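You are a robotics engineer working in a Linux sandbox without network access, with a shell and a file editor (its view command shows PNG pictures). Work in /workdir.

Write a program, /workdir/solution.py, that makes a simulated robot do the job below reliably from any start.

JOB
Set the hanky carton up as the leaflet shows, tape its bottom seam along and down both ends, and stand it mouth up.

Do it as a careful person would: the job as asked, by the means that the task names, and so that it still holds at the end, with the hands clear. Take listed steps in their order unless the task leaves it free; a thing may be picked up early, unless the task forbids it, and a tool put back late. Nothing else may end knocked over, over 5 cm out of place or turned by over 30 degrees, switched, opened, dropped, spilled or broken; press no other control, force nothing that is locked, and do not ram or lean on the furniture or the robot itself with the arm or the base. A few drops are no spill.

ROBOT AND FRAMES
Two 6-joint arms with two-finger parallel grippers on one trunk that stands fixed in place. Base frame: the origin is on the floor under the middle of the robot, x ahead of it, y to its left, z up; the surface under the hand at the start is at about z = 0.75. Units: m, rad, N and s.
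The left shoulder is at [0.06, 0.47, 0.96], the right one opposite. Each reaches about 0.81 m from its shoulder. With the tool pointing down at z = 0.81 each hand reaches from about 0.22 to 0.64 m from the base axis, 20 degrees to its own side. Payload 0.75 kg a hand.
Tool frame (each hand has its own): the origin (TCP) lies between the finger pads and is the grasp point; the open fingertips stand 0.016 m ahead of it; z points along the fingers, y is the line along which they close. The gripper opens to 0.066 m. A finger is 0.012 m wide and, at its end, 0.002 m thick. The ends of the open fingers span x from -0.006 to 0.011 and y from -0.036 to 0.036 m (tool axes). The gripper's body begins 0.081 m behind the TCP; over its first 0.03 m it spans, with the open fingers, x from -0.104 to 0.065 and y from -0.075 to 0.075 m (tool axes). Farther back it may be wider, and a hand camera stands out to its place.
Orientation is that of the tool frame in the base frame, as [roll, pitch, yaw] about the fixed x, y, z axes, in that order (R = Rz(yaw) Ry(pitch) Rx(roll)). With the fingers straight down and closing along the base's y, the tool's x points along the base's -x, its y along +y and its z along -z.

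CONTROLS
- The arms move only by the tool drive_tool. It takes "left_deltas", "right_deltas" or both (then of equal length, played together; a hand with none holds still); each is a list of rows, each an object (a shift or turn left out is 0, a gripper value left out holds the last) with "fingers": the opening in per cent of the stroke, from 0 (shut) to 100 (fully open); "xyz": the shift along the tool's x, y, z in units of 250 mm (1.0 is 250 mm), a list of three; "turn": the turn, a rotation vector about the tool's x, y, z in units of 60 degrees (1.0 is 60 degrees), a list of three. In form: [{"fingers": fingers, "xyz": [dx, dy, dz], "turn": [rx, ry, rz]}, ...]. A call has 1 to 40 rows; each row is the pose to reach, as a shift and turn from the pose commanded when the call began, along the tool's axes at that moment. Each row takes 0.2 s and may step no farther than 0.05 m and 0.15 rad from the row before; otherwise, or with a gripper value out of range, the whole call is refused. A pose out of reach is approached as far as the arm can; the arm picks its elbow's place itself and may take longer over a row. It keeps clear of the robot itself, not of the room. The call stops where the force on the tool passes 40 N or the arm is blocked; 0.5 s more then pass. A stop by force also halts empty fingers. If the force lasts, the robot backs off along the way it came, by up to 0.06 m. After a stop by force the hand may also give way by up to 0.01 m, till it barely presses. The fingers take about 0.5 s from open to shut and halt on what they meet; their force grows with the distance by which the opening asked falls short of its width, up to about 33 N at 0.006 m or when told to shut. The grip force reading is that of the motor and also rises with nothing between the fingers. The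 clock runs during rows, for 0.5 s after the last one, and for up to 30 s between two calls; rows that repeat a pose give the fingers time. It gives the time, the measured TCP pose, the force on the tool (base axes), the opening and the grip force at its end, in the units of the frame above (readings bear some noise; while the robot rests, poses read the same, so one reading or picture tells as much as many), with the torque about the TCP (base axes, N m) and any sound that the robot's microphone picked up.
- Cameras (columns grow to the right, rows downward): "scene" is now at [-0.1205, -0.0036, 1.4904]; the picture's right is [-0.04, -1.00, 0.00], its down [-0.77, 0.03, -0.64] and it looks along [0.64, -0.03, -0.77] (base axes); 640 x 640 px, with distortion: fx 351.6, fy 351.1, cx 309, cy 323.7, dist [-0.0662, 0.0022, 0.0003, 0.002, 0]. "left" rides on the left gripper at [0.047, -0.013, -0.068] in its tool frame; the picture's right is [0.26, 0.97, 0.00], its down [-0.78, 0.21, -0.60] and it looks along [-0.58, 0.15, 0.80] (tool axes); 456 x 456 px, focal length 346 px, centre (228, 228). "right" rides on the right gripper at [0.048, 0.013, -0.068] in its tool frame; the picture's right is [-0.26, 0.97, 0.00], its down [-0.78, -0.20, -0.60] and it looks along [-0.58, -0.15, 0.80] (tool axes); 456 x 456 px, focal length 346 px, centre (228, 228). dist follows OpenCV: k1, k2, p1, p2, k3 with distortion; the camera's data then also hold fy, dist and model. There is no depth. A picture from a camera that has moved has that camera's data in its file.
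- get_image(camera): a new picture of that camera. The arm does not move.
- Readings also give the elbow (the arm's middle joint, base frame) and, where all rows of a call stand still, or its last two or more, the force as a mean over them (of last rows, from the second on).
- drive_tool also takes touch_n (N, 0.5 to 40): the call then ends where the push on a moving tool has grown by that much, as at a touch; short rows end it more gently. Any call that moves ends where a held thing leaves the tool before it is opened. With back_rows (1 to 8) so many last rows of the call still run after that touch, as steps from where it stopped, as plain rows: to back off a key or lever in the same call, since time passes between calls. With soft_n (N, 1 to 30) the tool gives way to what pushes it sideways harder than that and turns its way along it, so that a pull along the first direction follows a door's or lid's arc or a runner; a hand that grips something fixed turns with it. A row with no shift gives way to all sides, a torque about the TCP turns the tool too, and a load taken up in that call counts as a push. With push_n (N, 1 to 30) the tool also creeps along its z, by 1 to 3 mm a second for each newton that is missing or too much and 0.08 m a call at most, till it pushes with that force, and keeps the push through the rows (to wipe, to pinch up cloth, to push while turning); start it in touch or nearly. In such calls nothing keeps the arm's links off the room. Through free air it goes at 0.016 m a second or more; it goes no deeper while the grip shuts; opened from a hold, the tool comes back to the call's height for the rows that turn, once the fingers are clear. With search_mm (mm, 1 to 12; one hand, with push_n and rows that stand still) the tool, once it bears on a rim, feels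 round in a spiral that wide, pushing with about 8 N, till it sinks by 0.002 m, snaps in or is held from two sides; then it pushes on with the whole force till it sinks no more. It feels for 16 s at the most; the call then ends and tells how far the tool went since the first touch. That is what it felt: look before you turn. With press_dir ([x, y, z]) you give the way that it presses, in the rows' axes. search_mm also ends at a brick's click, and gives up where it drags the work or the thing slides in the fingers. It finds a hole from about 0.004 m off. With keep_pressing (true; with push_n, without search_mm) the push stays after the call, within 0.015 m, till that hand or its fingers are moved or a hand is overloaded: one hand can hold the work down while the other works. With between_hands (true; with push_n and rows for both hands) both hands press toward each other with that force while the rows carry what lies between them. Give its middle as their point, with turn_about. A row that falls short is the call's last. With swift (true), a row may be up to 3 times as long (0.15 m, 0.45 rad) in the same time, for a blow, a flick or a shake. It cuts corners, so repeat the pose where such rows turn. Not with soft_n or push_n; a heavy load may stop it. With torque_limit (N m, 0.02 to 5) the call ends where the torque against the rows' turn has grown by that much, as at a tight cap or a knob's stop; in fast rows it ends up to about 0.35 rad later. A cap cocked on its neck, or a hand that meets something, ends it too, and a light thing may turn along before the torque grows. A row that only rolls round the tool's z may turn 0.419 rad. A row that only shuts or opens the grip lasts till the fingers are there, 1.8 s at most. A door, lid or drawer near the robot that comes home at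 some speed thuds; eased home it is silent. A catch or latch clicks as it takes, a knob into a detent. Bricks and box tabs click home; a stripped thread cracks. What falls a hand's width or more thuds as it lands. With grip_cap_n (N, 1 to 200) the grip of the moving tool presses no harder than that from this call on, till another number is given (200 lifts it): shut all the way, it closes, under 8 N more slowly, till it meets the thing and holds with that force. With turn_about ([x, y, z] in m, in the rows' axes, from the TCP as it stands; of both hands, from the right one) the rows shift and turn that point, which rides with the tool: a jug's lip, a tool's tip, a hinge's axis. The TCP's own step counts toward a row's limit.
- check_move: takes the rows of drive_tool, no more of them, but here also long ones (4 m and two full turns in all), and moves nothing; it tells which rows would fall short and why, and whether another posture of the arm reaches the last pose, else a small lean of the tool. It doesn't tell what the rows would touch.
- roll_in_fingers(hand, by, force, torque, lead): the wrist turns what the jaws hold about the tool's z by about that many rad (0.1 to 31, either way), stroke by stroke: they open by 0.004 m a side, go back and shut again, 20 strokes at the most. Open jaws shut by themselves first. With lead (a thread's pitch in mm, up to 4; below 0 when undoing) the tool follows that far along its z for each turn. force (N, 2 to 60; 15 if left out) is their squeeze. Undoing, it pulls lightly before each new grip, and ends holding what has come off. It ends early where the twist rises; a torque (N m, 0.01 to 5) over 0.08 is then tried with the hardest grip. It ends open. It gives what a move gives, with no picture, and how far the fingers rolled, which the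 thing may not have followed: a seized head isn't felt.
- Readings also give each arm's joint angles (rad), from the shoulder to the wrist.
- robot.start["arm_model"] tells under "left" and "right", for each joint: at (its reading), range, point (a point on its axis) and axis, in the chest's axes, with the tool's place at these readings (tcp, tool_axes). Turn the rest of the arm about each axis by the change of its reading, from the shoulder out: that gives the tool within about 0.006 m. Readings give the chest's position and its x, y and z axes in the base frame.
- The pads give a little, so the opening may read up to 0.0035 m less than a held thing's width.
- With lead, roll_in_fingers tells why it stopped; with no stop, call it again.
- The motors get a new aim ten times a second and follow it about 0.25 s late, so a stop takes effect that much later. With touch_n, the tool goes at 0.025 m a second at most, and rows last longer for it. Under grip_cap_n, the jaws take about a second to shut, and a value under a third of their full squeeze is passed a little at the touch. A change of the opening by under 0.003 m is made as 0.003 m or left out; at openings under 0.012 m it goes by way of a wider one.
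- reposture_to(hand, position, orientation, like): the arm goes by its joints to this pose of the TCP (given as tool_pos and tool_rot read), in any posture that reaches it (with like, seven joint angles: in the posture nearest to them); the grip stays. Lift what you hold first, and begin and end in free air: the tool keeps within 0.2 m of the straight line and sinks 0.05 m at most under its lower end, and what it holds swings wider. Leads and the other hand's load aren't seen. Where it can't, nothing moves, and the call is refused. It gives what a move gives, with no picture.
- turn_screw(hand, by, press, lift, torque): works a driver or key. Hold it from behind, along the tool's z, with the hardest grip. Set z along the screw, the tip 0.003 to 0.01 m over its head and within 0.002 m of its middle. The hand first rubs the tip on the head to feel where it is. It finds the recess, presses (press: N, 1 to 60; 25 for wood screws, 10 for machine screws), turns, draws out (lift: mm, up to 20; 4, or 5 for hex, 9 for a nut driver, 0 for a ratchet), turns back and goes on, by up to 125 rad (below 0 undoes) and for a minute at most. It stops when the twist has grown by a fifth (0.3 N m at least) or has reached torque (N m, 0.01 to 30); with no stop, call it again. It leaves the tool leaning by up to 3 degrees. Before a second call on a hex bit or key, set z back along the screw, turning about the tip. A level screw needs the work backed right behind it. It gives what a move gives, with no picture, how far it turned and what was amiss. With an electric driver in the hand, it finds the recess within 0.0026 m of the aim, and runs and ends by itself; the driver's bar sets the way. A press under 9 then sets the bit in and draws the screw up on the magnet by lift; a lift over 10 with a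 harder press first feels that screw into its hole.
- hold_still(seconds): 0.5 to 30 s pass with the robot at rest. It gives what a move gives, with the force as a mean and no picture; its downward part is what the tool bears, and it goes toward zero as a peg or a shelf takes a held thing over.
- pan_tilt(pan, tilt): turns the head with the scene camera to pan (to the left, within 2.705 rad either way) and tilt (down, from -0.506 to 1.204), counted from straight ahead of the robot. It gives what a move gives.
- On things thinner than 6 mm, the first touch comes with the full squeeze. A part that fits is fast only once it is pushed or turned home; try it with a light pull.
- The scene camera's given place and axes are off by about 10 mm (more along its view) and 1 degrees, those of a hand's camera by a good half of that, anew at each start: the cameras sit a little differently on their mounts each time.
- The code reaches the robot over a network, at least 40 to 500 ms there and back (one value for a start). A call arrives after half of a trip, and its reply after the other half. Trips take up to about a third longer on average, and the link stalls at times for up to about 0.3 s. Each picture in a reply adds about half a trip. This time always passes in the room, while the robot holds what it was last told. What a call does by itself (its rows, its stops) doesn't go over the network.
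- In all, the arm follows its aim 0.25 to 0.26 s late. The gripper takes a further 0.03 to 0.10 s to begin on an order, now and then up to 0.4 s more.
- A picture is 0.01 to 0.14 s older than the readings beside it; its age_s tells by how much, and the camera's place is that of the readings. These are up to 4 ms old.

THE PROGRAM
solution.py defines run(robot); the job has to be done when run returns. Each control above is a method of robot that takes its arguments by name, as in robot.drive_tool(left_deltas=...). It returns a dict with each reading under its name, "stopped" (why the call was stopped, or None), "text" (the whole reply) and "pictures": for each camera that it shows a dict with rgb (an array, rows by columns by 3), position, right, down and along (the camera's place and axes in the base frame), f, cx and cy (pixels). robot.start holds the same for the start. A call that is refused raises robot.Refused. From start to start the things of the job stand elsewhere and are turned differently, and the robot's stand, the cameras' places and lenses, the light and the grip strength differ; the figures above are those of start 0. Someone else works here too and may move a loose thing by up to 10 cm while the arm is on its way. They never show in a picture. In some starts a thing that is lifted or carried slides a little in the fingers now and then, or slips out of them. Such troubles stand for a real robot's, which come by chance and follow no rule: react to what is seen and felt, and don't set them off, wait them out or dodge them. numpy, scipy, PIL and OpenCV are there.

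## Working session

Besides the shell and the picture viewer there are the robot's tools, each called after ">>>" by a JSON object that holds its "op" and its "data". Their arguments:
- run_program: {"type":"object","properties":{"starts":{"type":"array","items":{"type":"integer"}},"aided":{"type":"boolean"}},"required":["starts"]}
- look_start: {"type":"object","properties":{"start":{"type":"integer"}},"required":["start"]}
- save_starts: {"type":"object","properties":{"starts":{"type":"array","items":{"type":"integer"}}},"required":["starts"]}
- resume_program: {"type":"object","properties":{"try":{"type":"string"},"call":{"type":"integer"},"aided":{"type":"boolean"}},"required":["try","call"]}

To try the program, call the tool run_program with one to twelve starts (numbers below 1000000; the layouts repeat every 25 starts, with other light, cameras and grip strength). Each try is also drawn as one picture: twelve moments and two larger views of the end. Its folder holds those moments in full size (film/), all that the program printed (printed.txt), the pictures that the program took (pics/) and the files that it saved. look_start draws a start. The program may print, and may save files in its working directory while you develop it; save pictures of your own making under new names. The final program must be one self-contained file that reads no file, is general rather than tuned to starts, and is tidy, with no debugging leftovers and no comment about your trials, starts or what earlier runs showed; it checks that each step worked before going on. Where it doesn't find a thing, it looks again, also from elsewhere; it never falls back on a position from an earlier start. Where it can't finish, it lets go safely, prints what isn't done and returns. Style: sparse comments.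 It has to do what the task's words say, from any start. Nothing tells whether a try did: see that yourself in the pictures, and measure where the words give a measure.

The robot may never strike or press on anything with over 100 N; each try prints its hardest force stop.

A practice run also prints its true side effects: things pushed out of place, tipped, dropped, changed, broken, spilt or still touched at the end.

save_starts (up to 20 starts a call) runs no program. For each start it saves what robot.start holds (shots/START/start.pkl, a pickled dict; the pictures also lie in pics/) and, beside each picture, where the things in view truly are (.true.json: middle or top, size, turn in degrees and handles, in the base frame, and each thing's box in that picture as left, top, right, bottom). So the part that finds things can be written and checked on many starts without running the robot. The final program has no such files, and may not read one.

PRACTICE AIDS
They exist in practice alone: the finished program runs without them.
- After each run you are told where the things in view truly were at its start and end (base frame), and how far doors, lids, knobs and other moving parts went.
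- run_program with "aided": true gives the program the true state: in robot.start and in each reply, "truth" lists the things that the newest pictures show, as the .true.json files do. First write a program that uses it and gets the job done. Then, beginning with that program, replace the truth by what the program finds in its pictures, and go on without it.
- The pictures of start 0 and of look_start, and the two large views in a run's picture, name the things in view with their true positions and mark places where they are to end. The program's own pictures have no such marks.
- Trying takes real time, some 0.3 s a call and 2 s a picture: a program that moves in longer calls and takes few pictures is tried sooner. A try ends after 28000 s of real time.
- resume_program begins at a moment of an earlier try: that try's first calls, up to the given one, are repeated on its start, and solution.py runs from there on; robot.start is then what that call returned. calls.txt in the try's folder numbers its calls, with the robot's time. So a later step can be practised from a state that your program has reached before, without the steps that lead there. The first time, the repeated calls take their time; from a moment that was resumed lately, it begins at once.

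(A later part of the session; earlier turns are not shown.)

```bash
cd /workdir; cat f/00_head.py f/10_rig.py
```

```text
import collections
import contextlib
import itertools
import re

import cv2
import numpy as np
from scipy.ndimage import map_coordinates, maximum_filter
from scipy.optimize import minimize
from scipy.sparse import coo_matrix
from scipy.sparse.csgraph import connected_components
from scipy.spatial.transform import Rotation

X, Y, Z = np.eye(3)
HANDS = ('left', 'right')
SIDE = {'left': -1, 'right': 1}
TABLE = 0.75
OPEN = 0.066
TIP = 0.016
LONG, SHORT, HIGH, FLAP = 0.21, 0.14, 0.11, 0.07
LID = TABLE + FLAP + HIGH + 0.003
FLAT_TOP = TABLE + 0.0115
SHOULDER = {'left': np.array([0.06, 0.47, 0.96]), 'right': np.array([0.06, -0.47, 0.96])}
LIMITS = np.array([[-3.05, 3.05], [-1.81, 1.22], [0.2, 3.1], [-3.05, 3.05], [-1.83, 2.19], [-3.05, 3.05]])
CHAIN = ((2, (0, 0, 0)), (1, (0.06, 0, 0.3)), (1, (0, 0, 0.2)), (2, (0, 0, 0.1)), (1, (0, 0, 0.105)), (2, (0, 0, 0.095)))
STIFFNESS = np.array([80, 110, 110, 52, 100, 11])
FRICTION, SAG = np.radians([[0.1, 0.75, 0.4, 0.22, 0.25, 0.25], [0, -0.37, -0.12, 0, 0, 0]])
rad = np.radians
norm = np.linalg.norm


class Trouble(Exception):
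    pass


# ---------------------------------------------------------------- geometry

def unit(v):
    return np.asarray(v, float) / norm(v)


def rot(v):
    return cv2.Rodrigues(np.array(v, float))[0]


def rvec(R):
    return Rotation.from_matrix(R).as_rotvec()


def wrap(a):
    return (a + np.pi) % (2 * np.pi) - np.pi


def heading(a):
    return np.array([np.cos(a), np.sin(a), 0])


def azimuth(v):
    return np.arctan2(v[1], v[0])


def frame(z, x):
    z = unit(z)
    x = unit(x - z * (z @ x))
    return np.array([x, np.cross(z, x), z]).T


def block(*ranges):
    return np.array(list(itertools.product(*ranges)))


def tool(tip, R, point=(0, 0, TIP)):
    return tip - R @ point, R


def stands(old, new, n):
    """Steps from one stand to another; a stand is a middle and a level axis."""
    turn = wrap(azimuth(new[1]) - azimuth(old[1]))
    return [(old[0] + t * (new[0] - old[0]), rot(Z * turn * t) @ old[1]) for t in np.linspace(0, 1, n + 1)[1:]]


def fk(hand, q):
    p, R, points, axes = SHOULDER[hand], np.eye(3), [], []
    for (axis, link), angle in zip(CHAIN, q):
        a = Z * SIDE[hand] if axis == 2 else Y
        points.append(p)
        axes.append(R @ a)
        R = R @ rot(a * angle)
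        p = p + R @ link
    return p, R, np.c_[np.cross(axes, p - np.array(points)), axes].T


def postures(hand, p, R):
    """Both wrist solutions for a tool pose, and the reach that is left."""
    s, upper, crook = SIDE[hand], np.hypot(0.06, 0.3), np.arctan2(0.06, 0.3)
    w = p - 0.2 * R[:, 2] - SHOULDER[hand]
    bend = np.arccos(np.clip((w @ w - upper ** 2 - 0.09) / (0.6 * upper), -1, 1))
    waist = azimuth(w)
    lift = np.arctan2(np.hypot(w[0], w[1]), w[2]) - np.arctan2(0.3 * np.sin(bend), upper + 0.3 * np.cos(bend)) - crook
    M = (rot(Z * waist) @ rot(Y * (lift + bend + crook))).T @ R
    a, b, c = s * np.arctan2(M[1, 2], M[0, 2]), np.arccos(np.clip(M[2, 2], -1, 1)), s * np.arctan2(M[2, 1], -M[2, 0])
    arm = [s * waist, lift, bend + crook]
    return np.array([arm + [a, b, c], arm + [wrap(a + np.pi), -b, wrap(c + np.pi)]]), upper + 0.3 - norm(w)


def ik(hand, p, R, near):
    return min(postures(hand, p, R)[0], key=lambda q: np.abs(wrap(q - near))[3:] @ [3, 1, 1])


def allowed(q, margin=0.08):
    return np.all(q > LIMITS[:, 0] + margin) and np.all(q < LIMITS[:, 1] - margin)


def posture(hand, pose, bend):
    """The joints for a pose, with the wrist bent to the given side if its range allows."""
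    return max(postures(hand, *pose)[0], key=lambda q: 2 * allowed(q, 0.03) + (bend * q[4] > 0))


def between(a, b, step=0.04, turn=0.12, n=None):
    shift, spin = b[0] - a[0], rvec(b[1] @ a[1].T)
    n = n or int(max(1, np.ceil(norm(shift) / step), np.ceil(norm(spin) / turn)))
    return [(a[0] + shift * k / n, rot(spin * k / n) @ a[1]) for k in range(1, n + 1)]


# ---------------------------------------------------------------- cameras

class View:
    """A picture with its camera; R's columns are right, down and along."""

    def __init__(self, data, name, q=None):
        self.name, self.q, self.rgb = name, q, np.asarray(data['rgb'], np.uint8)
        self.K = np.array([[data['f'], 0, data['cx'] - 0.5], [0, data.get('fy', data['f']), data['cy'] - 0.5], [0, 0, 1]])
        self.dist = np.array(data.get('dist', np.zeros(5)), float)
        self.p = self.told_p = np.array(data['position'], float)
        self.R = self.told_R = Rotation.from_matrix(np.array([data[k] for k in ('right', 'down', 'along')]).T).as_matrix()

    def correct(self, error):
        p, R = self.told_p, self.told_R
        if self.q is not None:
            p0, R0, _ = fk(self.name, self.q)
            p1, R1, _ = fk(self.name, self.q + error[6:])
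            p, R = p1 + R1 @ R0.T @ (p - p0), R1 @ R0.T @ R
        self.p, self.R = p + R @ error[:3], R @ rot(error[3:6])
        return self

    def local_rays(self, uv):
        xy = cv2.undistortPoints(np.array(uv, float).reshape(-1, 1, 2), self.K, self.dist)[:, 0]
        rays = np.c_[xy, np.ones(len(xy))]
        return rays / norm(rays, axis=1, keepdims=True)

    def project(self, points):
        d = (np.asarray(points) - self.p) @ self.R
        depth = np.maximum(d[..., 2], 0.4 * norm(d, axis=-1))
        x, y = d[..., 0] / depth, d[..., 1] / depth
        k1, k2, p1, p2, k3 = self.dist
        r = x * x + y * y
        s = 1 + r * (k1 + r * (k2 + r * k3))
        x, y = x * s + 2 * p1 * x * y + p2 * (r + 2 * x * x), y * s + p1 * (r + 2 * y * y) + 2 * p2 * x * y
        uv = np.stack([self.K[0, 0] * x + self.K[0, 2], self.K[1, 1] * y + self.K[1, 2]], -1)
        return np.where((depth == d[..., 2])[..., None], uv, -1e4)


def finger_mask(views):
    """True where a hand's own open fingers don't hide the room."""
    bright = np.percentile([v.rgb.max(2) for v in views], 75, axis=0)
    return cv2.erode((bright > 0.62 * np.median(bright)).astype(np.uint8), np.ones((15, 15)))


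def features(view, mask):
    grey = cv2.GaussianBlur(cv2.cvtColor(view.rgb, cv2.COLOR_RGB2GRAY), (0, 0), 0.6)
    grey = np.clip(grey * (200 / np.percentile(grey, 95)), 0, 255).astype(np.uint8)
    points, codes = cv2.SIFT_create(1500, contrastThreshold=0.015).detectAndCompute(grey, mask)
    if len(points) < 2:
        return np.zeros((0, 3)), None
    return view.local_rays(np.array([k.pt for k in points]) - 0.25), np.sqrt(codes / codes.sum(1, keepdims=True))


def tracks(views):
    """Spots seen in several views: for each sighting its view, its spot and its ray."""
    masks = {h: finger_mask([v for v in views if v.name == h]) for h in HANDS}
    found = [features(v, masks.get(v.name)) for v in views]
    first = np.cumsum([0] + [len(rays) for rays, _ in found])
    links = [np.zeros((2, 0), int)]
    for i, j in itertools.combinations([k for k, f in enumerate(found) if len(f[0]) > 20], 2):
        likeness = found[i][1] @ found[j][1].T
        second, best = np.sqrt(np.maximum(2 - 2 * np.partition(likeness, -2, axis=1)[:, -2:], 0)).T
        a = np.flatnonzero(best < 0.75 * second)
        b = likeness.argmax(1)[a]
        if len(a) >= 12:
            u, w = found[i][0][a], found[j][0][b]
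            _, good = cv2.findEssentialMat(u[:, :2] / u[:, 2:], w[:, :2] / w[:, 2:], np.eye(3), cv2.RANSAC, 0.999, 0.003)
            if good is not None and np.count_nonzero(good) >= 10:
                links.append(np.array([a + first[i], b + first[j]])[:, good.ravel() > 0])
    links = np.hstack(links)
    spot = connected_components(coo_matrix((np.ones(links.shape[1]), links), (first[-1],) * 2), directed=False)[1]
    view = np.repeat(np.arange(len(views)), np.diff(first))
    _, which, count = np.unique(spot * len(views) + view, return_inverse=True, return_counts=True)
    keep = count[which] == 1
    keep &= np.bincount(spot, keep)[spot] >= 3
    return view[keep], np.unique(spot[keep], return_inverse=True)[1], np.vstack([f[0] for f in found])[keep]


def fit_errors(views):
    """Joint offsets and camera mount errors that make all views of the room agree."""
    view, spot, local = tracks(views)
    gather = coo_matrix((np.ones(len(spot)), (spot, np.arange(len(spot))))).tocsr()
    mount = [0.005] * 3 + [0.008] * 3
    spread = np.r_[np.tile(mount + [0.025, 0.005, 0.005, 0.06, 0.035, 0.04], 2), [0.01] * 3 + [0.02] * 3]
    split = lambda x: {'left': x[:12], 'right': x[12:24], 'scene': x[24:]}

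    def misses(x, weight):
        for v in views:
            v.correct(split(x)[v.name])
        eyes = np.array([v.p for v in views])[view]
        rays = np.einsum('nij,nj->ni', np.array([v.R for v in views])[view], local)
        M = (np.eye(3) - rays[:, :, None] * rays[:, None]) * weight[:, None, None]
        A = (gather @ M.reshape(-1, 9)).reshape(-1, 3, 3) + 1e-9 * np.eye(3)
        d = np.linalg.solve(A, (gather @ np.einsum('nij,nj->ni', M, eyes))[..., None])[spot, :, 0] - eyes
        far = np.maximum((d * rays).sum(1), 0.01)
        return 350 * np.cross(rays, d) / far[:, None], far, eyes[:, 2] + d[:, 2] - FLAT_TOP

    x, weight = np.zeros(30), np.ones(len(spot))
    for scale in np.maximum(25 * 0.72 ** np.arange(18), 0.6):
        for _ in range(2):
            e, far, height = misses(x, weight)
            trust = (far > 0.08) / (1 + (e ** 2).sum(1) / scale ** 2) + 1e-6
            weight = trust / np.maximum(far, 0.08) ** 2
        flat = np.abs(height) < 0.007
        flat = flat * trust / (1 + ((height - np.median(np.r_[0, height[flat]])) / 0.0015) ** 2)
        flat /= flat.sum() + 30
        e, *J = [np.r_[m.ravel(), flat @ z] for m, _, z in (misses(x + d, weight) for d in 1e-6 * np.eye(31, 30, -1))]
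        J = (J - e).T / 1e-6
        weighted = J.T * np.r_[np.repeat(trust, 3) / (2 * scale) ** 2, (scale < 3) / 0.0003 ** 2]
        H = weighted @ J + np.diag(spread ** -2)
        x = x - np.linalg.solve(H, weighted @ e + x / spread ** 2)
    agree = np.bincount(view, norm(misses(x, weight)[0], axis=1) < 1, len(views))
    return split(x), agree, split(np.sqrt(np.diag(np.linalg.inv(H))))


# ---------------------------------------------------------------- the robot

SURVEY = {'left': [[0.4, 0.3, 1.4, 0.6, 1.4, 0.3], [0.8, -0.1, 2.2, 1.0, 0.5, 0.1], [0.8, -0.4, 2.3, -0.9, 0.4, 0.6],
                   [0.9, 0.1, 1.4, -1.0, 1.6, -0.2], [1.2, -0.1, 2.0, -1.1, 1.2, -0.9], [1.0, 0.0, 1.6, -0.9, 0.9, -1.9],
                   [0.5, -0.8, 2.3, -0.5, 0.4, -2.4], [0.2, 0.0, 1.4, 0.9, 1.7, -0.4]],
          'right': [[1.1, -0.4, 2.2, -0.4, 0.6, 1.4], [0.9, -0.05, 2.1, -0.3, 0.6, 1.0], [1.0, 0.0, 1.8, -1.1, 0.9, -1.9],
                    [0.2, -0.9, 2.4, 0.0, 0.4, -1.6], [0.3, 0.4, 1.3, 0.6, 1.6, -0.6], [0.7, -0.1, 2.3, 2.1, 0.7, -0.8],
                    [0.5, 0.4, 2.0, 2.3, 1.4, -0.4], [0.1, 0.2, 2.5, 2.1, 1.2, 0.4]]}
GAZES = ((-0.1, 0.9), (-0.45, 0.85), (0.25, 0.85))
PARKED = np.array([0.15, -0.05, 1.45, 0.3, 1.5, 0.0])
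DECKS = np.array([[0.18, 0.83], [0.205, 0.8]])
HAND_PARTS = [block((-0.003, 0.003), (-0.036, 0.036), (0, TIP)), block((-0.037, 0.022), (-0.076, 0.076), (-0.08, -0.105)),
              block((-0.115, -0.03), (-0.022, 0.022), (-0.095, -0.145)), block((0.02, 0.062), (-0.026, 0.026), (-0.07, -0.09)),
              block((-0.03, 0.03), (-0.03, 0.03), (-0.1, -0.2))]
HULL = np.vstack(HAND_PARTS)
EMPTY = (0, np.zeros(3), TIP * Z)


def displaced(hand, pose, q, offsets):
    p0, R0, _ = fk(hand, q)
    p1, R1, _ = fk(hand, q + offsets)
    return pose[0] + p1 - p0, R1 @ R0.T @ pose[1]


def joint_step(hand, q, shift, spin):
    J = fk(hand, q)[2] * np.c_[[1, 1, 1, 0.2, 0.2, 0.2]]
    return J.T @ np.linalg.solve(J @ J.T + 3e-4 * np.eye(6), np.r_[shift, 0.2 * spin])


def off_trunk(p, R):
    """The room between a hand and the robot's own base."""
    return ((p + HULL @ R.T)[:, None, [0, 2]] - DECKS).max(2).min()


def reachable(poses, margin=0.012, room=0.004):
    return all(left > margin and any(map(allowed, qs)) and off_trunk(*poses[h]) > room
               for h, (qs, left) in ((h, postures(h, *pose)) for h, pose in poses.items()))


def thinned(hand, path):
    """Tool poses along a fine joint path, one for each row."""
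    poses, out, last = [fk(hand, q)[:2] for q in path], [], 0
    for k in range(1, len(path) - 1):
        a, b = poses[last], poses[k + 1]
        if norm(b[0] - a[0]) > 0.04 or norm(rvec(b[1] @ a[1].T)) > 0.13 or np.abs(path[k + 1] - path[last]).max() > 0.18:
            out.append(poses[k])
            last = k
    return out + poses[-1:]


class Rig:
    """Both arms, moved and read in true base coordinates."""

    def __init__(self, robot):
        self.robot, self.reply = robot, robot.start
        self.error = {'left': np.zeros(12), 'right': np.zeros(12), 'scene': np.zeros(6)}
        self.sent = {h: self.told(h) for h in HANDS}
        self.aim, self.trim, self.push, self.drag = {}, {}, {}, {}
        self.load = {h: EMPTY for h in HANDS}
        self.heard, self.head = [], None
        self.relax(*HANDS)

    def told(self, hand):
        return np.array(self.reply[hand + '_tool_pos']), Rotation.from_euler('xyz', self.reply[hand + '_tool_rot']).as_matrix()

    def told_joints(self, hand):
        return np.delete(self.reply[hand + '_joint angles'], 2)

    def joints(self, hand):
        return self.told_joints(hand) + self.error[hand][6:]

    def pose(self, hand):
        return displaced(hand, self.told(hand), self.told_joints(hand), self.error[hand][6:])

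    def force(self, hand):
        return np.array(self.reply[hand + '_force'])

    def width(self, hand):
        return self.reply[hand + '_width']

    def look(self, camera):
        data = self.robot.get_image(camera=camera)['pictures'][camera]
        return View(data, camera, self.told_joints(camera) if camera in HANDS else None).correct(self.error[camera])

    def gaze(self, pan, tilt):
        if self.head != (pan, tilt):
            self.reply, self.head = self.robot.pan_tilt(pan=pan, tilt=tilt), (pan, tilt)

    def wait(self, seconds):
        self.reply = self.robot.hold_still(seconds=seconds)

    def drive(self, paths, grip=None, push=None, **options):
        """Plays a list of poses for each hand while its push changes to the given force."""
        n, told = max(map(len, paths.values())), {}
        for h, path in paths.items():
            forces = np.linspace(self.push[h], (push or {}).get(h, np.zeros(3)), n + 1)[1:]
            last, told[h], self.push[h] = ik(h, *self.aim[h], self.joints(h)), [self.sent[h]], forces[-1]
            for pose, force in zip(path + path[-1:] * (n - len(path)), forces):
                q = ik(h, *pose, last)
                self.drag[h] = np.clip(self.drag[h] + wrap(q - last) / 0.006, -1, 1)
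                self.trim[h] = self.trim[h] * np.exp(-norm(fk(h, last)[0] - pose[0]) / 0.05)
                weight, middle, nose = self.load[h]
                wrench = np.r_[force + weight * Z, np.cross(pose[1] @ nose, force) + np.cross(pose[1] @ middle, weight * Z)]
                lead = self.trim[h] + SAG + FRICTION * self.drag[h] + wrench @ fk(h, q)[2] / STIFFNESS
                told[h].append(displaced(h, pose, q, lead - self.error[h][6:]))
                last = q
        rows = {h: [] for h in paths}
        for k in range(n):
            parts = max(len(between(*told[h][k:k + 2], 0.048, 0.145)) for h in paths)
            for h in paths:
                rows[h] += between(*told[h][k:k + 2], n=parts)
        for k in range(0, len(next(iter(rows.values()))), 40):
            self.send({h: r[k:k + 40] for h, r in rows.items()}, grip, options)
        self.aim.update({h: path[-1] for h, path in paths.items()})

    def send(self, rows, grip, options):
        deltas = {}
        for h, poses in rows.items():
            p0, R0 = self.sent[h]
            width = grip.get(h) if isinstance(grip, dict) else grip
            fingers = {} if width is None else {'fingers': float(np.clip(100 * width / OPEN, 0, 100))}
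            deltas[h + '_deltas'] = [{'xyz': ((p - p0) @ R0 / 0.25).tolist(), 'turn': (rvec(R0.T @ R) / rad(60)).tolist(), **fingers}
                                     for p, R in poses]
        self.reply = self.robot.drive_tool(**deltas, **options)
        text = self.reply['text']
        self.heard += re.findall(r'\w+', ' '.join(re.findall('heard: (.*)', text)))
        self.sent.update({h: poses[-1] for h, poses in rows.items()})
        short = [int(k) for part in re.findall('as far as the arm can: ([^(]*)', text) for k in re.findall(r'\d+', part)]
        if self.reply['stopped'] or len(poses) in short:
            self.sent.update({h: self.told(h) for h in rows})
            self.relax(*rows)
            raise Trouble(self.reply['stopped'] or 'a pose is out of reach')

    def move(self, ways, grip=None, step=0.04, passes=0, **options):
        """Straight moves through the given poses, the hands in step; the soft joints' lag is trimmed out, except along a push."""
        ways = {h: [self.aim[h]] + (w if isinstance(w, list) else [w]) for h, w in ways.items()}
        paths = {h: [] for h in ways}
        for k in range(max(map(len, ways.values())) - 1):
            legs = {h: (w[min(k, len(w) - 1)], w[min(k + 1, len(w) - 1)]) for h, w in ways.items()}
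            n = max(len(between(*leg, step)) for leg in legs.values())
            for h, leg in legs.items():
                paths[h] += between(*leg, n=n)
        for _ in range(passes + 1):
            self.drive(paths, grip, **options)
            worst = 0
            for h in ways:
                (p, R), force = self.pose(h), self.push[h]
                lag = self.aim[h][0] - p
                lag -= force * (lag @ force) / (force @ force + 1e-6)
                change = joint_step(h, self.joints(h), lag, rvec(self.aim[h][1] @ R.T))
                self.drag[h] = np.clip(self.drag[h] + change / 0.01, -1, 1)
                self.trim[h], worst = np.clip(self.trim[h] + 0.7 * change, -0.05, 0.05), max(worst, norm(lag))
            if worst < 0.002:
                break
            paths = {h: [self.aim[h]] for h in ways}

    def by(self, hand, shift):
        return self.aim[hand][0] + shift, self.aim[hand][1]

    def relax(self, *hands):
        for h in hands:
            self.aim[h], self.push[h] = self.pose(h), np.zeros(3)
            self.trim[h], self.drag[h] = np.zeros((2, 6))

    def grip(self, hand, width, **options):
        self.reply = self.robot.drive_tool(**{hand + '_deltas': [{'fingers': 100 * width / OPEN}]}, **options)
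        return self.width(hand)

    def swing(self, goals, grip=None, via=None, bend=1):
        """Free moves to postures or poses: the wrist goes by its joints, the tool along a line through the via points."""
        paths, ends = {}, {}
        for h, goal in goals.items():
            start = ik(h, *self.aim[h], self.joints(h))
            ends[h] = posture(h, goal, bend) if isinstance(goal, tuple) else np.array(goal, float)
            line = np.array([self.aim[h][0], *(via or {}).get(h, []), fk(h, ends[h])[0]])
            gone = np.r_[0, np.cumsum(norm(np.diff(line, axis=0), axis=1) + 1e-6)]
            q, fine = start, [start]
            for t in np.linspace(0, 1, 161)[1:-1]:
                q = np.r_[q[:3], (start + t * (ends[h] - start))[3:]]
                for _ in range(2):
                    p, _, J = fk(h, q)
                    J = J[:3, :3]
                    q[:3] += J.T @ np.linalg.solve(J @ J.T + 1e-4 * np.eye(3), [np.interp(t * gone[-1], gone, c) for c in line.T] - p)
                fine.append(q)
            paths[h], self.trim[h] = thinned(h, fine + [ends[h]]), np.zeros(6)
        self.drive(paths, grip)
        for h, q in ends.items():
            if np.abs(self.joints(h) - q).max() > 0.6 or norm(self.pose(h)[0] - paths[h][-1][0]) > 0.04:
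                self.reposture(h, q)

    def reposture(self, hand, q):
        told = q - self.error[hand][6:]
        p, R, _ = fk(hand, told)
        try:
            self.reply = self.robot.reposture_to(hand=hand, position=p.tolist(), like=np.insert(told, 2, 0).tolist(),
                                                 orientation=Rotation.from_matrix(R).as_euler('xyz').tolist())
        except self.robot.Refused as refusal:
            raise Trouble(str(refusal))
        self.sent[hand], self.aim[hand], self.trim[hand] = (p, R), fk(hand, q)[:2], np.zeros(6)

    def park(self, *hands):
        self.swing({h: PARKED for h in hands}, via={h: [np.r_[self.aim[h][0][:2], max(1.06, self.aim[h][0][2])]] for h in hands})

    def calibrate(self):
        self.gaze(*GAZES[0])
        views = []
        for left, right in zip(*SURVEY.values()):
            self.swing({'left': left, 'right': right}, OPEN)
            views += [self.look(h) for h in HANDS]
        self.park(*HANDS)
        views.append(self.look('scene'))
        self.error, agree, doubt = fit_errors(views)
        self.relax(*HANDS)
        return views
```

```bash
cd /workdir; cat f/20_sight.py f/30_eyes.py
```

```text
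# ---------------------------------------------------------------- fitting outlines to pictures

DIRECTIONS = 12


def arm_mask(view, joints):
    """True where the arms may hide the room."""
    mask = np.zeros(view.rgb.shape[:2], np.uint8)
    for hand, q in joints.items():
        p, R, _ = fk(hand, q)
        parts = [p + part @ R.T for part in HAND_PARTS + [np.r_[HAND_PARTS[0], block((-0.02, 0.02), (-0.055, 0.055), (-0.06, -0.08))]]]
        links = np.array([fk(hand, q[:k])[0] for k in (2, 4)])
        parts += [t * links[0] + (1 - t) * links[1] + block(*[(-0.03, 0.03)] * 3) for t in np.linspace(0, 1, 12) if view.name != hand]
        for uv in map(view.project, parts):
            if uv.min() > -1e4:
                cv2.fillConvexPoly(mask, cv2.convexHull(uv.astype(np.int32)), 1)
    return cv2.dilate(mask, np.ones((5, 5)))


def tones(rgb):
    """Brightness, warmth and greenness on a log scale."""
    mix = np.array([[0.33, 0.33, 0.33], [1.2, 0, -1.2], [-0.8, 1.6, -0.8]], np.float32)
    return np.log(rgb.astype(np.float32) + 0.12 * float(np.percentile(rgb, 90))) @ mix.T


def blueness(rgb):
    warmth = tones(rgb)[..., 1]
    return np.clip(np.median(warmth[200:450, 150:550]) - warmth, 0.3, 1.6)


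class Sight:
    """How surely a picture shows an edge, by direction and pixel: sharp for fitting, soft for searching."""

    def __init__(self, view, hidden, layers, least=0.04):
        self.view, self.hidden = view, hidden
        y, x = np.mgrid[-7:8, -7:8]
        power = []
        for a in np.arange(DIRECTIONS) * np.pi / DIRECTIONS:
            along, across = x * np.cos(a) + y * np.sin(a), y * np.cos(a) - x * np.sin(a)
            kernel = across * np.exp(-0.5 * ((along / 2.6) ** 2 + (across / 0.85) ** 2))
            power.append((cv2.filter2D(layers, -1, 2 * kernel / np.abs(kernel).sum()).reshape(*hidden.shape, -1) ** 2).sum(2))
        noise = 9 * np.median(np.array(power)[:, ::3, ::3]) + least ** 2
        self.sharp, self.soft = [], []
        for k, p in enumerate(power):
            a = k * np.pi / DIRECTIONS
            sides = [cv2.warpAffine(p, np.array([[1, 0, -s * np.sin(a)], [0, 1, s * np.cos(a)]]), p.shape[::-1]) for s in (1, -1)]
            edge = (p >= np.maximum(*sides)) * p / (p + noise + 4 * power[k - DIRECTIONS // 2]) * (hidden == 0)
            edge = edge.astype(np.float32) * max(abs(np.sin(a)), abs(np.cos(a))) ** -1
            clutter = cv2.GaussianBlur(edge, (0, 0), 7)
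            self.sharp.append(2.8 * (cv2.GaussianBlur(edge, (0, 0), 1.0) - clutter))
            self.soft.append(8 * (cv2.GaussianBlur(edge, (0, 0), 2.4) - clutter))
        self.sharp, self.soft = np.array(self.sharp + self.sharp[:1]), np.array(self.soft + self.soft[:1])

    def match(self, strokes, soft=False, order=1):
        """The length of edge, in pixels, that is found along short strokes (..., n, 2, 3)."""
        uv = self.view.project(strokes)
        middle, d = (uv[..., 0, :] + uv[..., 1, :]) / 2, uv[..., 1, :] - uv[..., 0, :]
        where = [np.arctan2(d[..., 1], d[..., 0]) % np.pi * DIRECTIONS / np.pi, middle[..., 1], middle[..., 0]]
        return (map_coordinates(self.soft if soft else self.sharp, where, order=order) * np.hypot(d[..., 0], d[..., 1])).sum(-1)

    def clear(self, strokes):
        """The length of an outline, in pixels, that no arm hides."""
        uv = self.view.project(strokes)
        return norm(uv[:, 1] - uv[:, 0], axis=1) @ map_coordinates(1 - self.hidden, uv.mean(1).T[::-1], order=0)

    def share(self, strokes):
        return self.match(strokes) / (self.clear(strokes) + 20)

    def merit(self, strokes):
        return self.match(strokes) - 0.15 * self.clear(strokes)

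    def search(self, strokes_at, spots, yaws, keep=6):
        """The best few stands (x, y, yaw) of an outline on a grid of spots (rows, columns, 3)."""
        scores = np.array([self.match(strokes_at(yaw) + spots[:, :, None, None], True, 0) for yaw in yaws])
        peaks = np.argwhere(scores == maximum_filter(scores, 5))
        peaks = sorted(peaks, key=lambda k: -scores[tuple(k)])[:keep]
        return [np.r_[spots[i, j, :2], yaws[k]] for k, i, j in peaks]

    def refine(self, strokes_of, start, steps, doubt=np.inf, soft=(True, False)):
        x = np.zeros(len(start))
        for blurred in soft:
            cost = lambda x: np.sum((x / doubt) ** 2) - self.match(strokes_of(start + x * steps), blurred)
            simplex = x + np.eye(len(x) + 1, len(x), -1) * (1 if blurred else 0.5)
            x = minimize(cost, x, method='Nelder-Mead', options={'initial_simplex': simplex, 'xatol': 0.03, 'fatol': 0.05}).x
        return start + x * steps


def grid(x, y, step):
    return np.stack(np.broadcast_arrays(np.arange(*x, step)[:, None], np.arange(*y, step), 0), -1)


def strokes_along(lines, step):
    strokes = []
    for line in lines:
        for a, b in zip(line, line[1:]):
            t = np.linspace(0, 1, int(norm(b - a) / step + 0.01) + 2)[:, None]
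            strokes.append(np.stack([a + t[:-1] * (b - a), a + t[1:] * (b - a)], 1))
    return np.vstack(strokes)


def silhouettes(solids, eye):
    """The closed outlines of convex solids as seen from eye."""
    axes = frame(solids[0].mean(0) - eye, [0.3, 0.5, 0.7])
    rays = [(solid - eye) @ axes for solid in solids]
    hulls = [cv2.convexHull((d[:, :2] / d[:, 2:]).astype(np.float32), returnPoints=False)[:, 0] for d in rays]
    return [solid[np.r_[hull, hull[0]]] for solid, hull in zip(solids, hulls)]


def in_view(strokes, sheets, eye):
    """Which strokes no rectangular sheet hides from eye."""
    points = strokes.mean(1)[:, None]
    origin, a, b = sheets[:, 0], sheets[:, 1] - sheets[:, 0], sheets[:, 3] - sheets[:, 0]
    normal, ray = np.cross(a, b), (eye - points) / norm(eye - points, axis=-1, keepdims=True)
    t = ((origin - points) * normal).sum(-1) / ((ray * normal).sum(-1) + 1e-12)
    hit = points + t[..., None] * ray - origin
    inside = [np.abs((hit * side).sum(-1) / (side * side).sum(-1) - 0.5) < 0.5 for side in (a, b)]
    return ~((t > 0.001) & inside[0] & inside[1]).any(1)


# ---------------------------------------------------------------- the carton and the gun

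Carton = collections.namedtuple('Carton', 'rest shear flaps place u seen merit')


def carton_sheets(shear, flaps):
    """Walls, flaps and label in the carton's own axes: x along the long walls, y toward the mouth, z toward the label.
    The bottom flaps' angles go front, right, back, left."""
    long, short = 0.1065 * X, 0.0722 * np.array([np.cos(rad(shear)), 0, np.sin(rad(shear))])
    corners, sheets = np.array([-long - short, long - short, long + short, short - long]), []
    for k, (a, b, angle) in enumerate(zip(corners, np.roll(corners, -1, 0), flaps)):
        along, half = unit(b - a), 0.0555 - 0.003 * (k % 2)
        sheets.append([a - half * Y, b - half * Y, b + half * Y, a + half * Y])
        a, b = a + 0.002 * along, b - 0.002 * along
        bent = np.sin(rad(angle)) * np.cross(along, Y) - np.cos(rad(angle)) * Y
        for hinge, reach in ((half * Y, FLAP * Y), (-half * Y, (FLAP + 0.0015) * bent)):
            sheets.append([a + hinge, a + hinge + reach, b + hinge + reach, b + hinge])
    label = short + block((-0.088, 0.012), (-0.0365, 0.0365), (0.002,))
    return np.array(sheets + [label[[0, 1, 3, 2]], label[[3, 2, 0, 1]]])


def carton_pose(rest, x):
    """The middle and the axes of a carton that lies, stands bottom up or stands mouth up at x = (x, y, yaw, shear)."""
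    u = heading(x[2])
    mouth, height = {'lying': (np.cross(Z, u), 0.002 + 0.0722 * np.sin(rad(x[3]))), 'bottom up': (-Z, 0.1255), 'mouth up': (Z, 0.057)}[rest]
    return np.array([x[0], x[1], TABLE + height]), np.array([u, mouth, np.cross(u, mouth)]).T


def carton_strokes(rest, x, flaps, step, eye=None):
    """The carton's edges; with an eye, also which of them it can see."""
    middle, axes = carton_pose(rest, x)
    sheets = middle + carton_sheets(x[3], flaps) @ axes.T
    strokes = strokes_along(sheets, step)
    return strokes if eye is None else (strokes, in_view(strokes, sheets, eye))


def fit_carton(sight, shape, spots, yaws):
    """Fits a shape (rest, shear, flaps) to a picture; the flaps are taken as expected unless the picture clearly differs."""
    (rest, shear, expected), eye, centre = shape, sight.view.p, spots.mean((0, 1))

    def visible(x, flaps, step=0.009):
        strokes, shown = carton_strokes(rest, x, flaps, step, eye)
        return strokes[shown]

    def polish(x, flaps):
        shown = carton_strokes(rest, x, flaps, 0.009, eye)[1]
        return sight.refine(lambda x: carton_strokes(rest, x, flaps, 0.009)[shown], x, [0.005, 0.005, 0.03, 3 * (shear > 5)])

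    def merit(x, flaps):
        return sight.merit(visible(x, flaps)) - 15 * np.sum(np.abs(flaps - expected) > 9)

    flaps = np.array(expected)
    stands = sight.search(lambda yaw: visible([*centre[:2], yaw, shear], flaps, 0.03) - centre, spots, yaws)
    x = max((polish(np.r_[stand, shear], flaps) for stand in stands), key=lambda x: merit(x, flaps))
    if rest == 'bottom up' and min(expected) < 80:
        for k in (1, 3, 0, 2):
            tries = [np.where(np.arange(4) == k, angle, flaps) for angle in range(-12, 100 if k % 2 else 70, 3)]
            flaps = max(tries, key=lambda flaps: merit(x, flaps))
        x = polish(x, flaps)
    return Carton(rest, x[3], flaps, np.r_[x[:2], TABLE], heading(x[2]), sight.share(visible(x, flaps)), merit(x, flaps))


def disc(x, y, r, *heights):
    return np.array([[x, y, z] + r * heading(a) for z in heights for a in np.arange(24) * np.pi / 12])


GUN_BLUE = [disc(0, 0, 0.036, 0.025), block((-0.188, -0.064), (-0.0365, -0.0155), (-0.013, 0.015))]
GUN_REST = [disc(0, 0, 0.053, -0.024, 0.024), disc(0, 0, 0.053, 0.024), disc(0.1055, -0.06, 0.012, -0.024, 0.024),
            np.array([[x, y, z] for x, y in ((-0.07, 0.025), (-0.07, -0.037), (0.115, -0.066), (0.03, 0.025)) for z in (-0.029, -0.026)])]
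GUN_HEIGHT = TABLE + 0.029


def fit_lying_gun(sight, spots):
    """Finds the blue hub and handle; gives how well they are seen, and the gun's origin and axes."""
    def outline(x, step=0.008):
        origin, G = np.array([x[0], x[1], GUN_HEIGHT]), rot(Z * x[2])
        return origin, G, strokes_along(silhouettes(GUN_BLUE, (sight.view.p - origin) @ G), step)

    def placed(x, local):
        return [x[0], x[1], GUN_HEIGHT] + local @ rot(Z * x[2]).T

    centre, fits = spots.mean((0, 1)), []
    for x in sight.search(lambda yaw: placed([0, 0, yaw], outline([*centre[:2], yaw], 0.025)[2]), spots, rad(np.arange(-180, 180, 8)), 3):
        local = outline(x)[2]
        x = sight.refine(lambda x: placed(x, local), x, [0.005, 0.005, 0.05])
        fits.append((sight.merit(placed(x, local)), sight.share(placed(x, local)), outline(x)[:2]))
    return max(fits, key=lambda fit: fit[0])[1:]


def fit_held_gun(sight, origin, G):
    """Starts from where the gun should be; it may have turned between the fingers."""
    def moved(x):
        turned = G @ rot(x[3:])
        return origin + G @ (HANDLE + x[:3]) - turned @ HANDLE, turned

    def strokes(x):
        origin, turned = moved(x)
        return origin + local @ turned.T

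    local = strokes_along(silhouettes(GUN_BLUE + GUN_REST, (sight.view.p - origin) @ G), 0.008)
    tries = block(np.arange(-0.016, 0.017, 0.004), (0,), np.arange(-0.012, 0.013, 0.004), (0,), rad(np.arange(-12, 31, 2)), (0,))
    x = tries[np.argmax(sight.match(np.array([strokes(x) for x in tries]), True, 0))]
    for soft in (True, False):
        local = strokes_along(silhouettes(GUN_BLUE + GUN_REST, (sight.view.p - moved(x)[0]) @ moved(x)[1]), 0.008)
        x = sight.refine(strokes, x, [0.003] * 3 + [0.02] * 3, np.array([3, 0.3, 3, 0.5, 3, 0.5]), (soft,))
    return sight.share(strokes(x)), moved(x)


def tape_contrast(view, start, along, across, pieces):
    """For each 2 cm of a strip, how much its colour differs from the card on both sides."""
    a, b = np.meshgrid(np.linspace(-0.06, 0.06, 61), np.linspace(0.004, 0.016, 7))
    points = start + (b + 0.02 * np.arange(pieces)[:, None, None])[..., None] * along + a[..., None] * across
    patch = cv2.remap(view.rgb, view.project(points).astype(np.float32).reshape(-1, 61, 2), None, cv2.INTER_LINEAR)
    colour = tones(patch).reshape(pieces, 7, 61, 3).mean(1) * [0.5, 1, 1]
    return max((np.min([norm(np.median(colour[:, k + 11:k + 32], 1) - colour[:, k + side:k + side + 6].mean(1), axis=1)
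                        for side in (1, 37)], 0) for k in range(18)), key=np.sum)


FLAT, TUBE = ('lying', 2, (0, 0, 0, 0)), ('lying', 86, (0, 0, 0, 0))
STANDING, ONE_IN, TWO_IN, CREASED, FOLDED, CLOSED = (('bottom up', 88, flaps) for flaps in (
    (0, 0, 0, 0), (0, 0, 0, 54), (0, 54, 0, 54), (0, 90, 0, 90), (45, 90, 45, 90), (90, 90, 90, 90)))
UPRIGHT = ('mouth up', 89, (90, 90, 90, 90))
SHAPES = (FLAT, TUBE, STANDING, ONE_IN, TWO_IN, CREASED, FOLDED, CLOSED, UPRIGHT)
NEAR = grid((0.33, 0.56), (-0.2, 0.15), 0.008), rad(np.arange(-130, -14, 5))
WIDE = grid((0.26, 0.68), (-0.42, 0.34), 0.01)


class Eyes:
    """Finds things with the head's camera."""

    def __init__(self, rig):
        self.rig = rig

    def sights(self, layers=tones, least=0.04):
        """One picture after the other, each from another direction."""
        for gaze in GAZES:
            self.rig.gaze(*gaze)
            view = self.rig.look('scene')
            yield Sight(view, arm_mask(view, {h: self.rig.joints(h) for h in HANDS}), layers(view.rgb), least)

    def table_edge(self):
        """The farthest line that runs across nearly all of the near side."""
        xs = np.arange(0.17, 0.37, 0.002)
        line = strokes_along([np.array([[0, -0.45, TABLE], [0, 0.35, TABLE]])], 0.01)[:80].reshape(10, 8, 2, 3)
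        for sight in self.sights():
            found = [sight.match(line @ rot(Z * a) + xs[:, None, None, None, None] * X) for a in rad(np.arange(-3, 3.1, 0.5))]
            found = np.sort(found)[..., :7].mean(2).max(0)
            edges = xs[(found == maximum_filter(found, 7)) & (found > 7)]
            if len(edges):
                return edges[-1]
        raise Trouble("the table's edge is not to be seen")

    def carton(self, *shapes):
        """The carton in the best fitting of the given shapes."""
        for sight in self.sights():
            for wide in (False, True)[shapes[0] == FLAT:]:
                fits = [fit_carton(sight, shape, *((WIDE, rad(np.arange(-160, 200 if shape[0] == 'lying' else 20, 5))) if wide else NEAR))
                        for shape in shapes]
                best = max(fits, key=lambda fit: fit.merit)
                if best.seen > (0.23 if wide else 0.26) and best.merit > 70:
                    return best
        raise Trouble('the carton is not to be seen as it should be')

    def gun(self):
        for sight in self.sights(blueness, 0.1):
            seen, pose = fit_lying_gun(sight, grid((0.26, 0.68), (-0.64, 0.3), 0.008))
            if seen > 0.3:
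                return pose
        raise Trouble('the tape gun is not to be seen')

    def held_gun(self):
        """The gun's origin and axes in the tool frame."""
        p, R = self.rig.pose('right')
        for sight in self.sights():
            seen, (origin, G) = fit_held_gun(sight, p + R @ HELD[0], R @ HELD[1])
            if seen > 0.22:
                return (origin - p) @ R, R.T @ G
        raise Trouble('the tape gun sits badly in the hand')

    def again(self, old):
        return self.carton((old.rest, old.shear, tuple(old.flaps)))

    def confirm_carton(self, old):
        new = self.again(old)
        if norm(new.place - old.place) > 0.013 or norm(new.u - old.u) > 0.1:
            raise Trouble('the carton has moved')

    def confirm_gun(self, origin, G):
        new = self.gun()
        if norm(new[0] - origin) > 0.008 or np.abs(new[1] - G).max() > 0.08:
            raise Trouble('the tape gun has moved')

    def tail_is_long(self, camera, place, out):
        first, second = tape_contrast(self.rig.look(camera), np.r_[place[:2], LID] + 0.108 * out, -Z, np.cross(Z, out), 2)
        return first > 0.07 and second > 0.4 * first

    def seam_is_taped(self, place, u):
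        return np.sum(tape_contrast(self.rig.look('scene'), np.r_[place[:2], LID] - 0.1 * u, u, np.cross(Z, u), 10) > 0.05) >= 8
```

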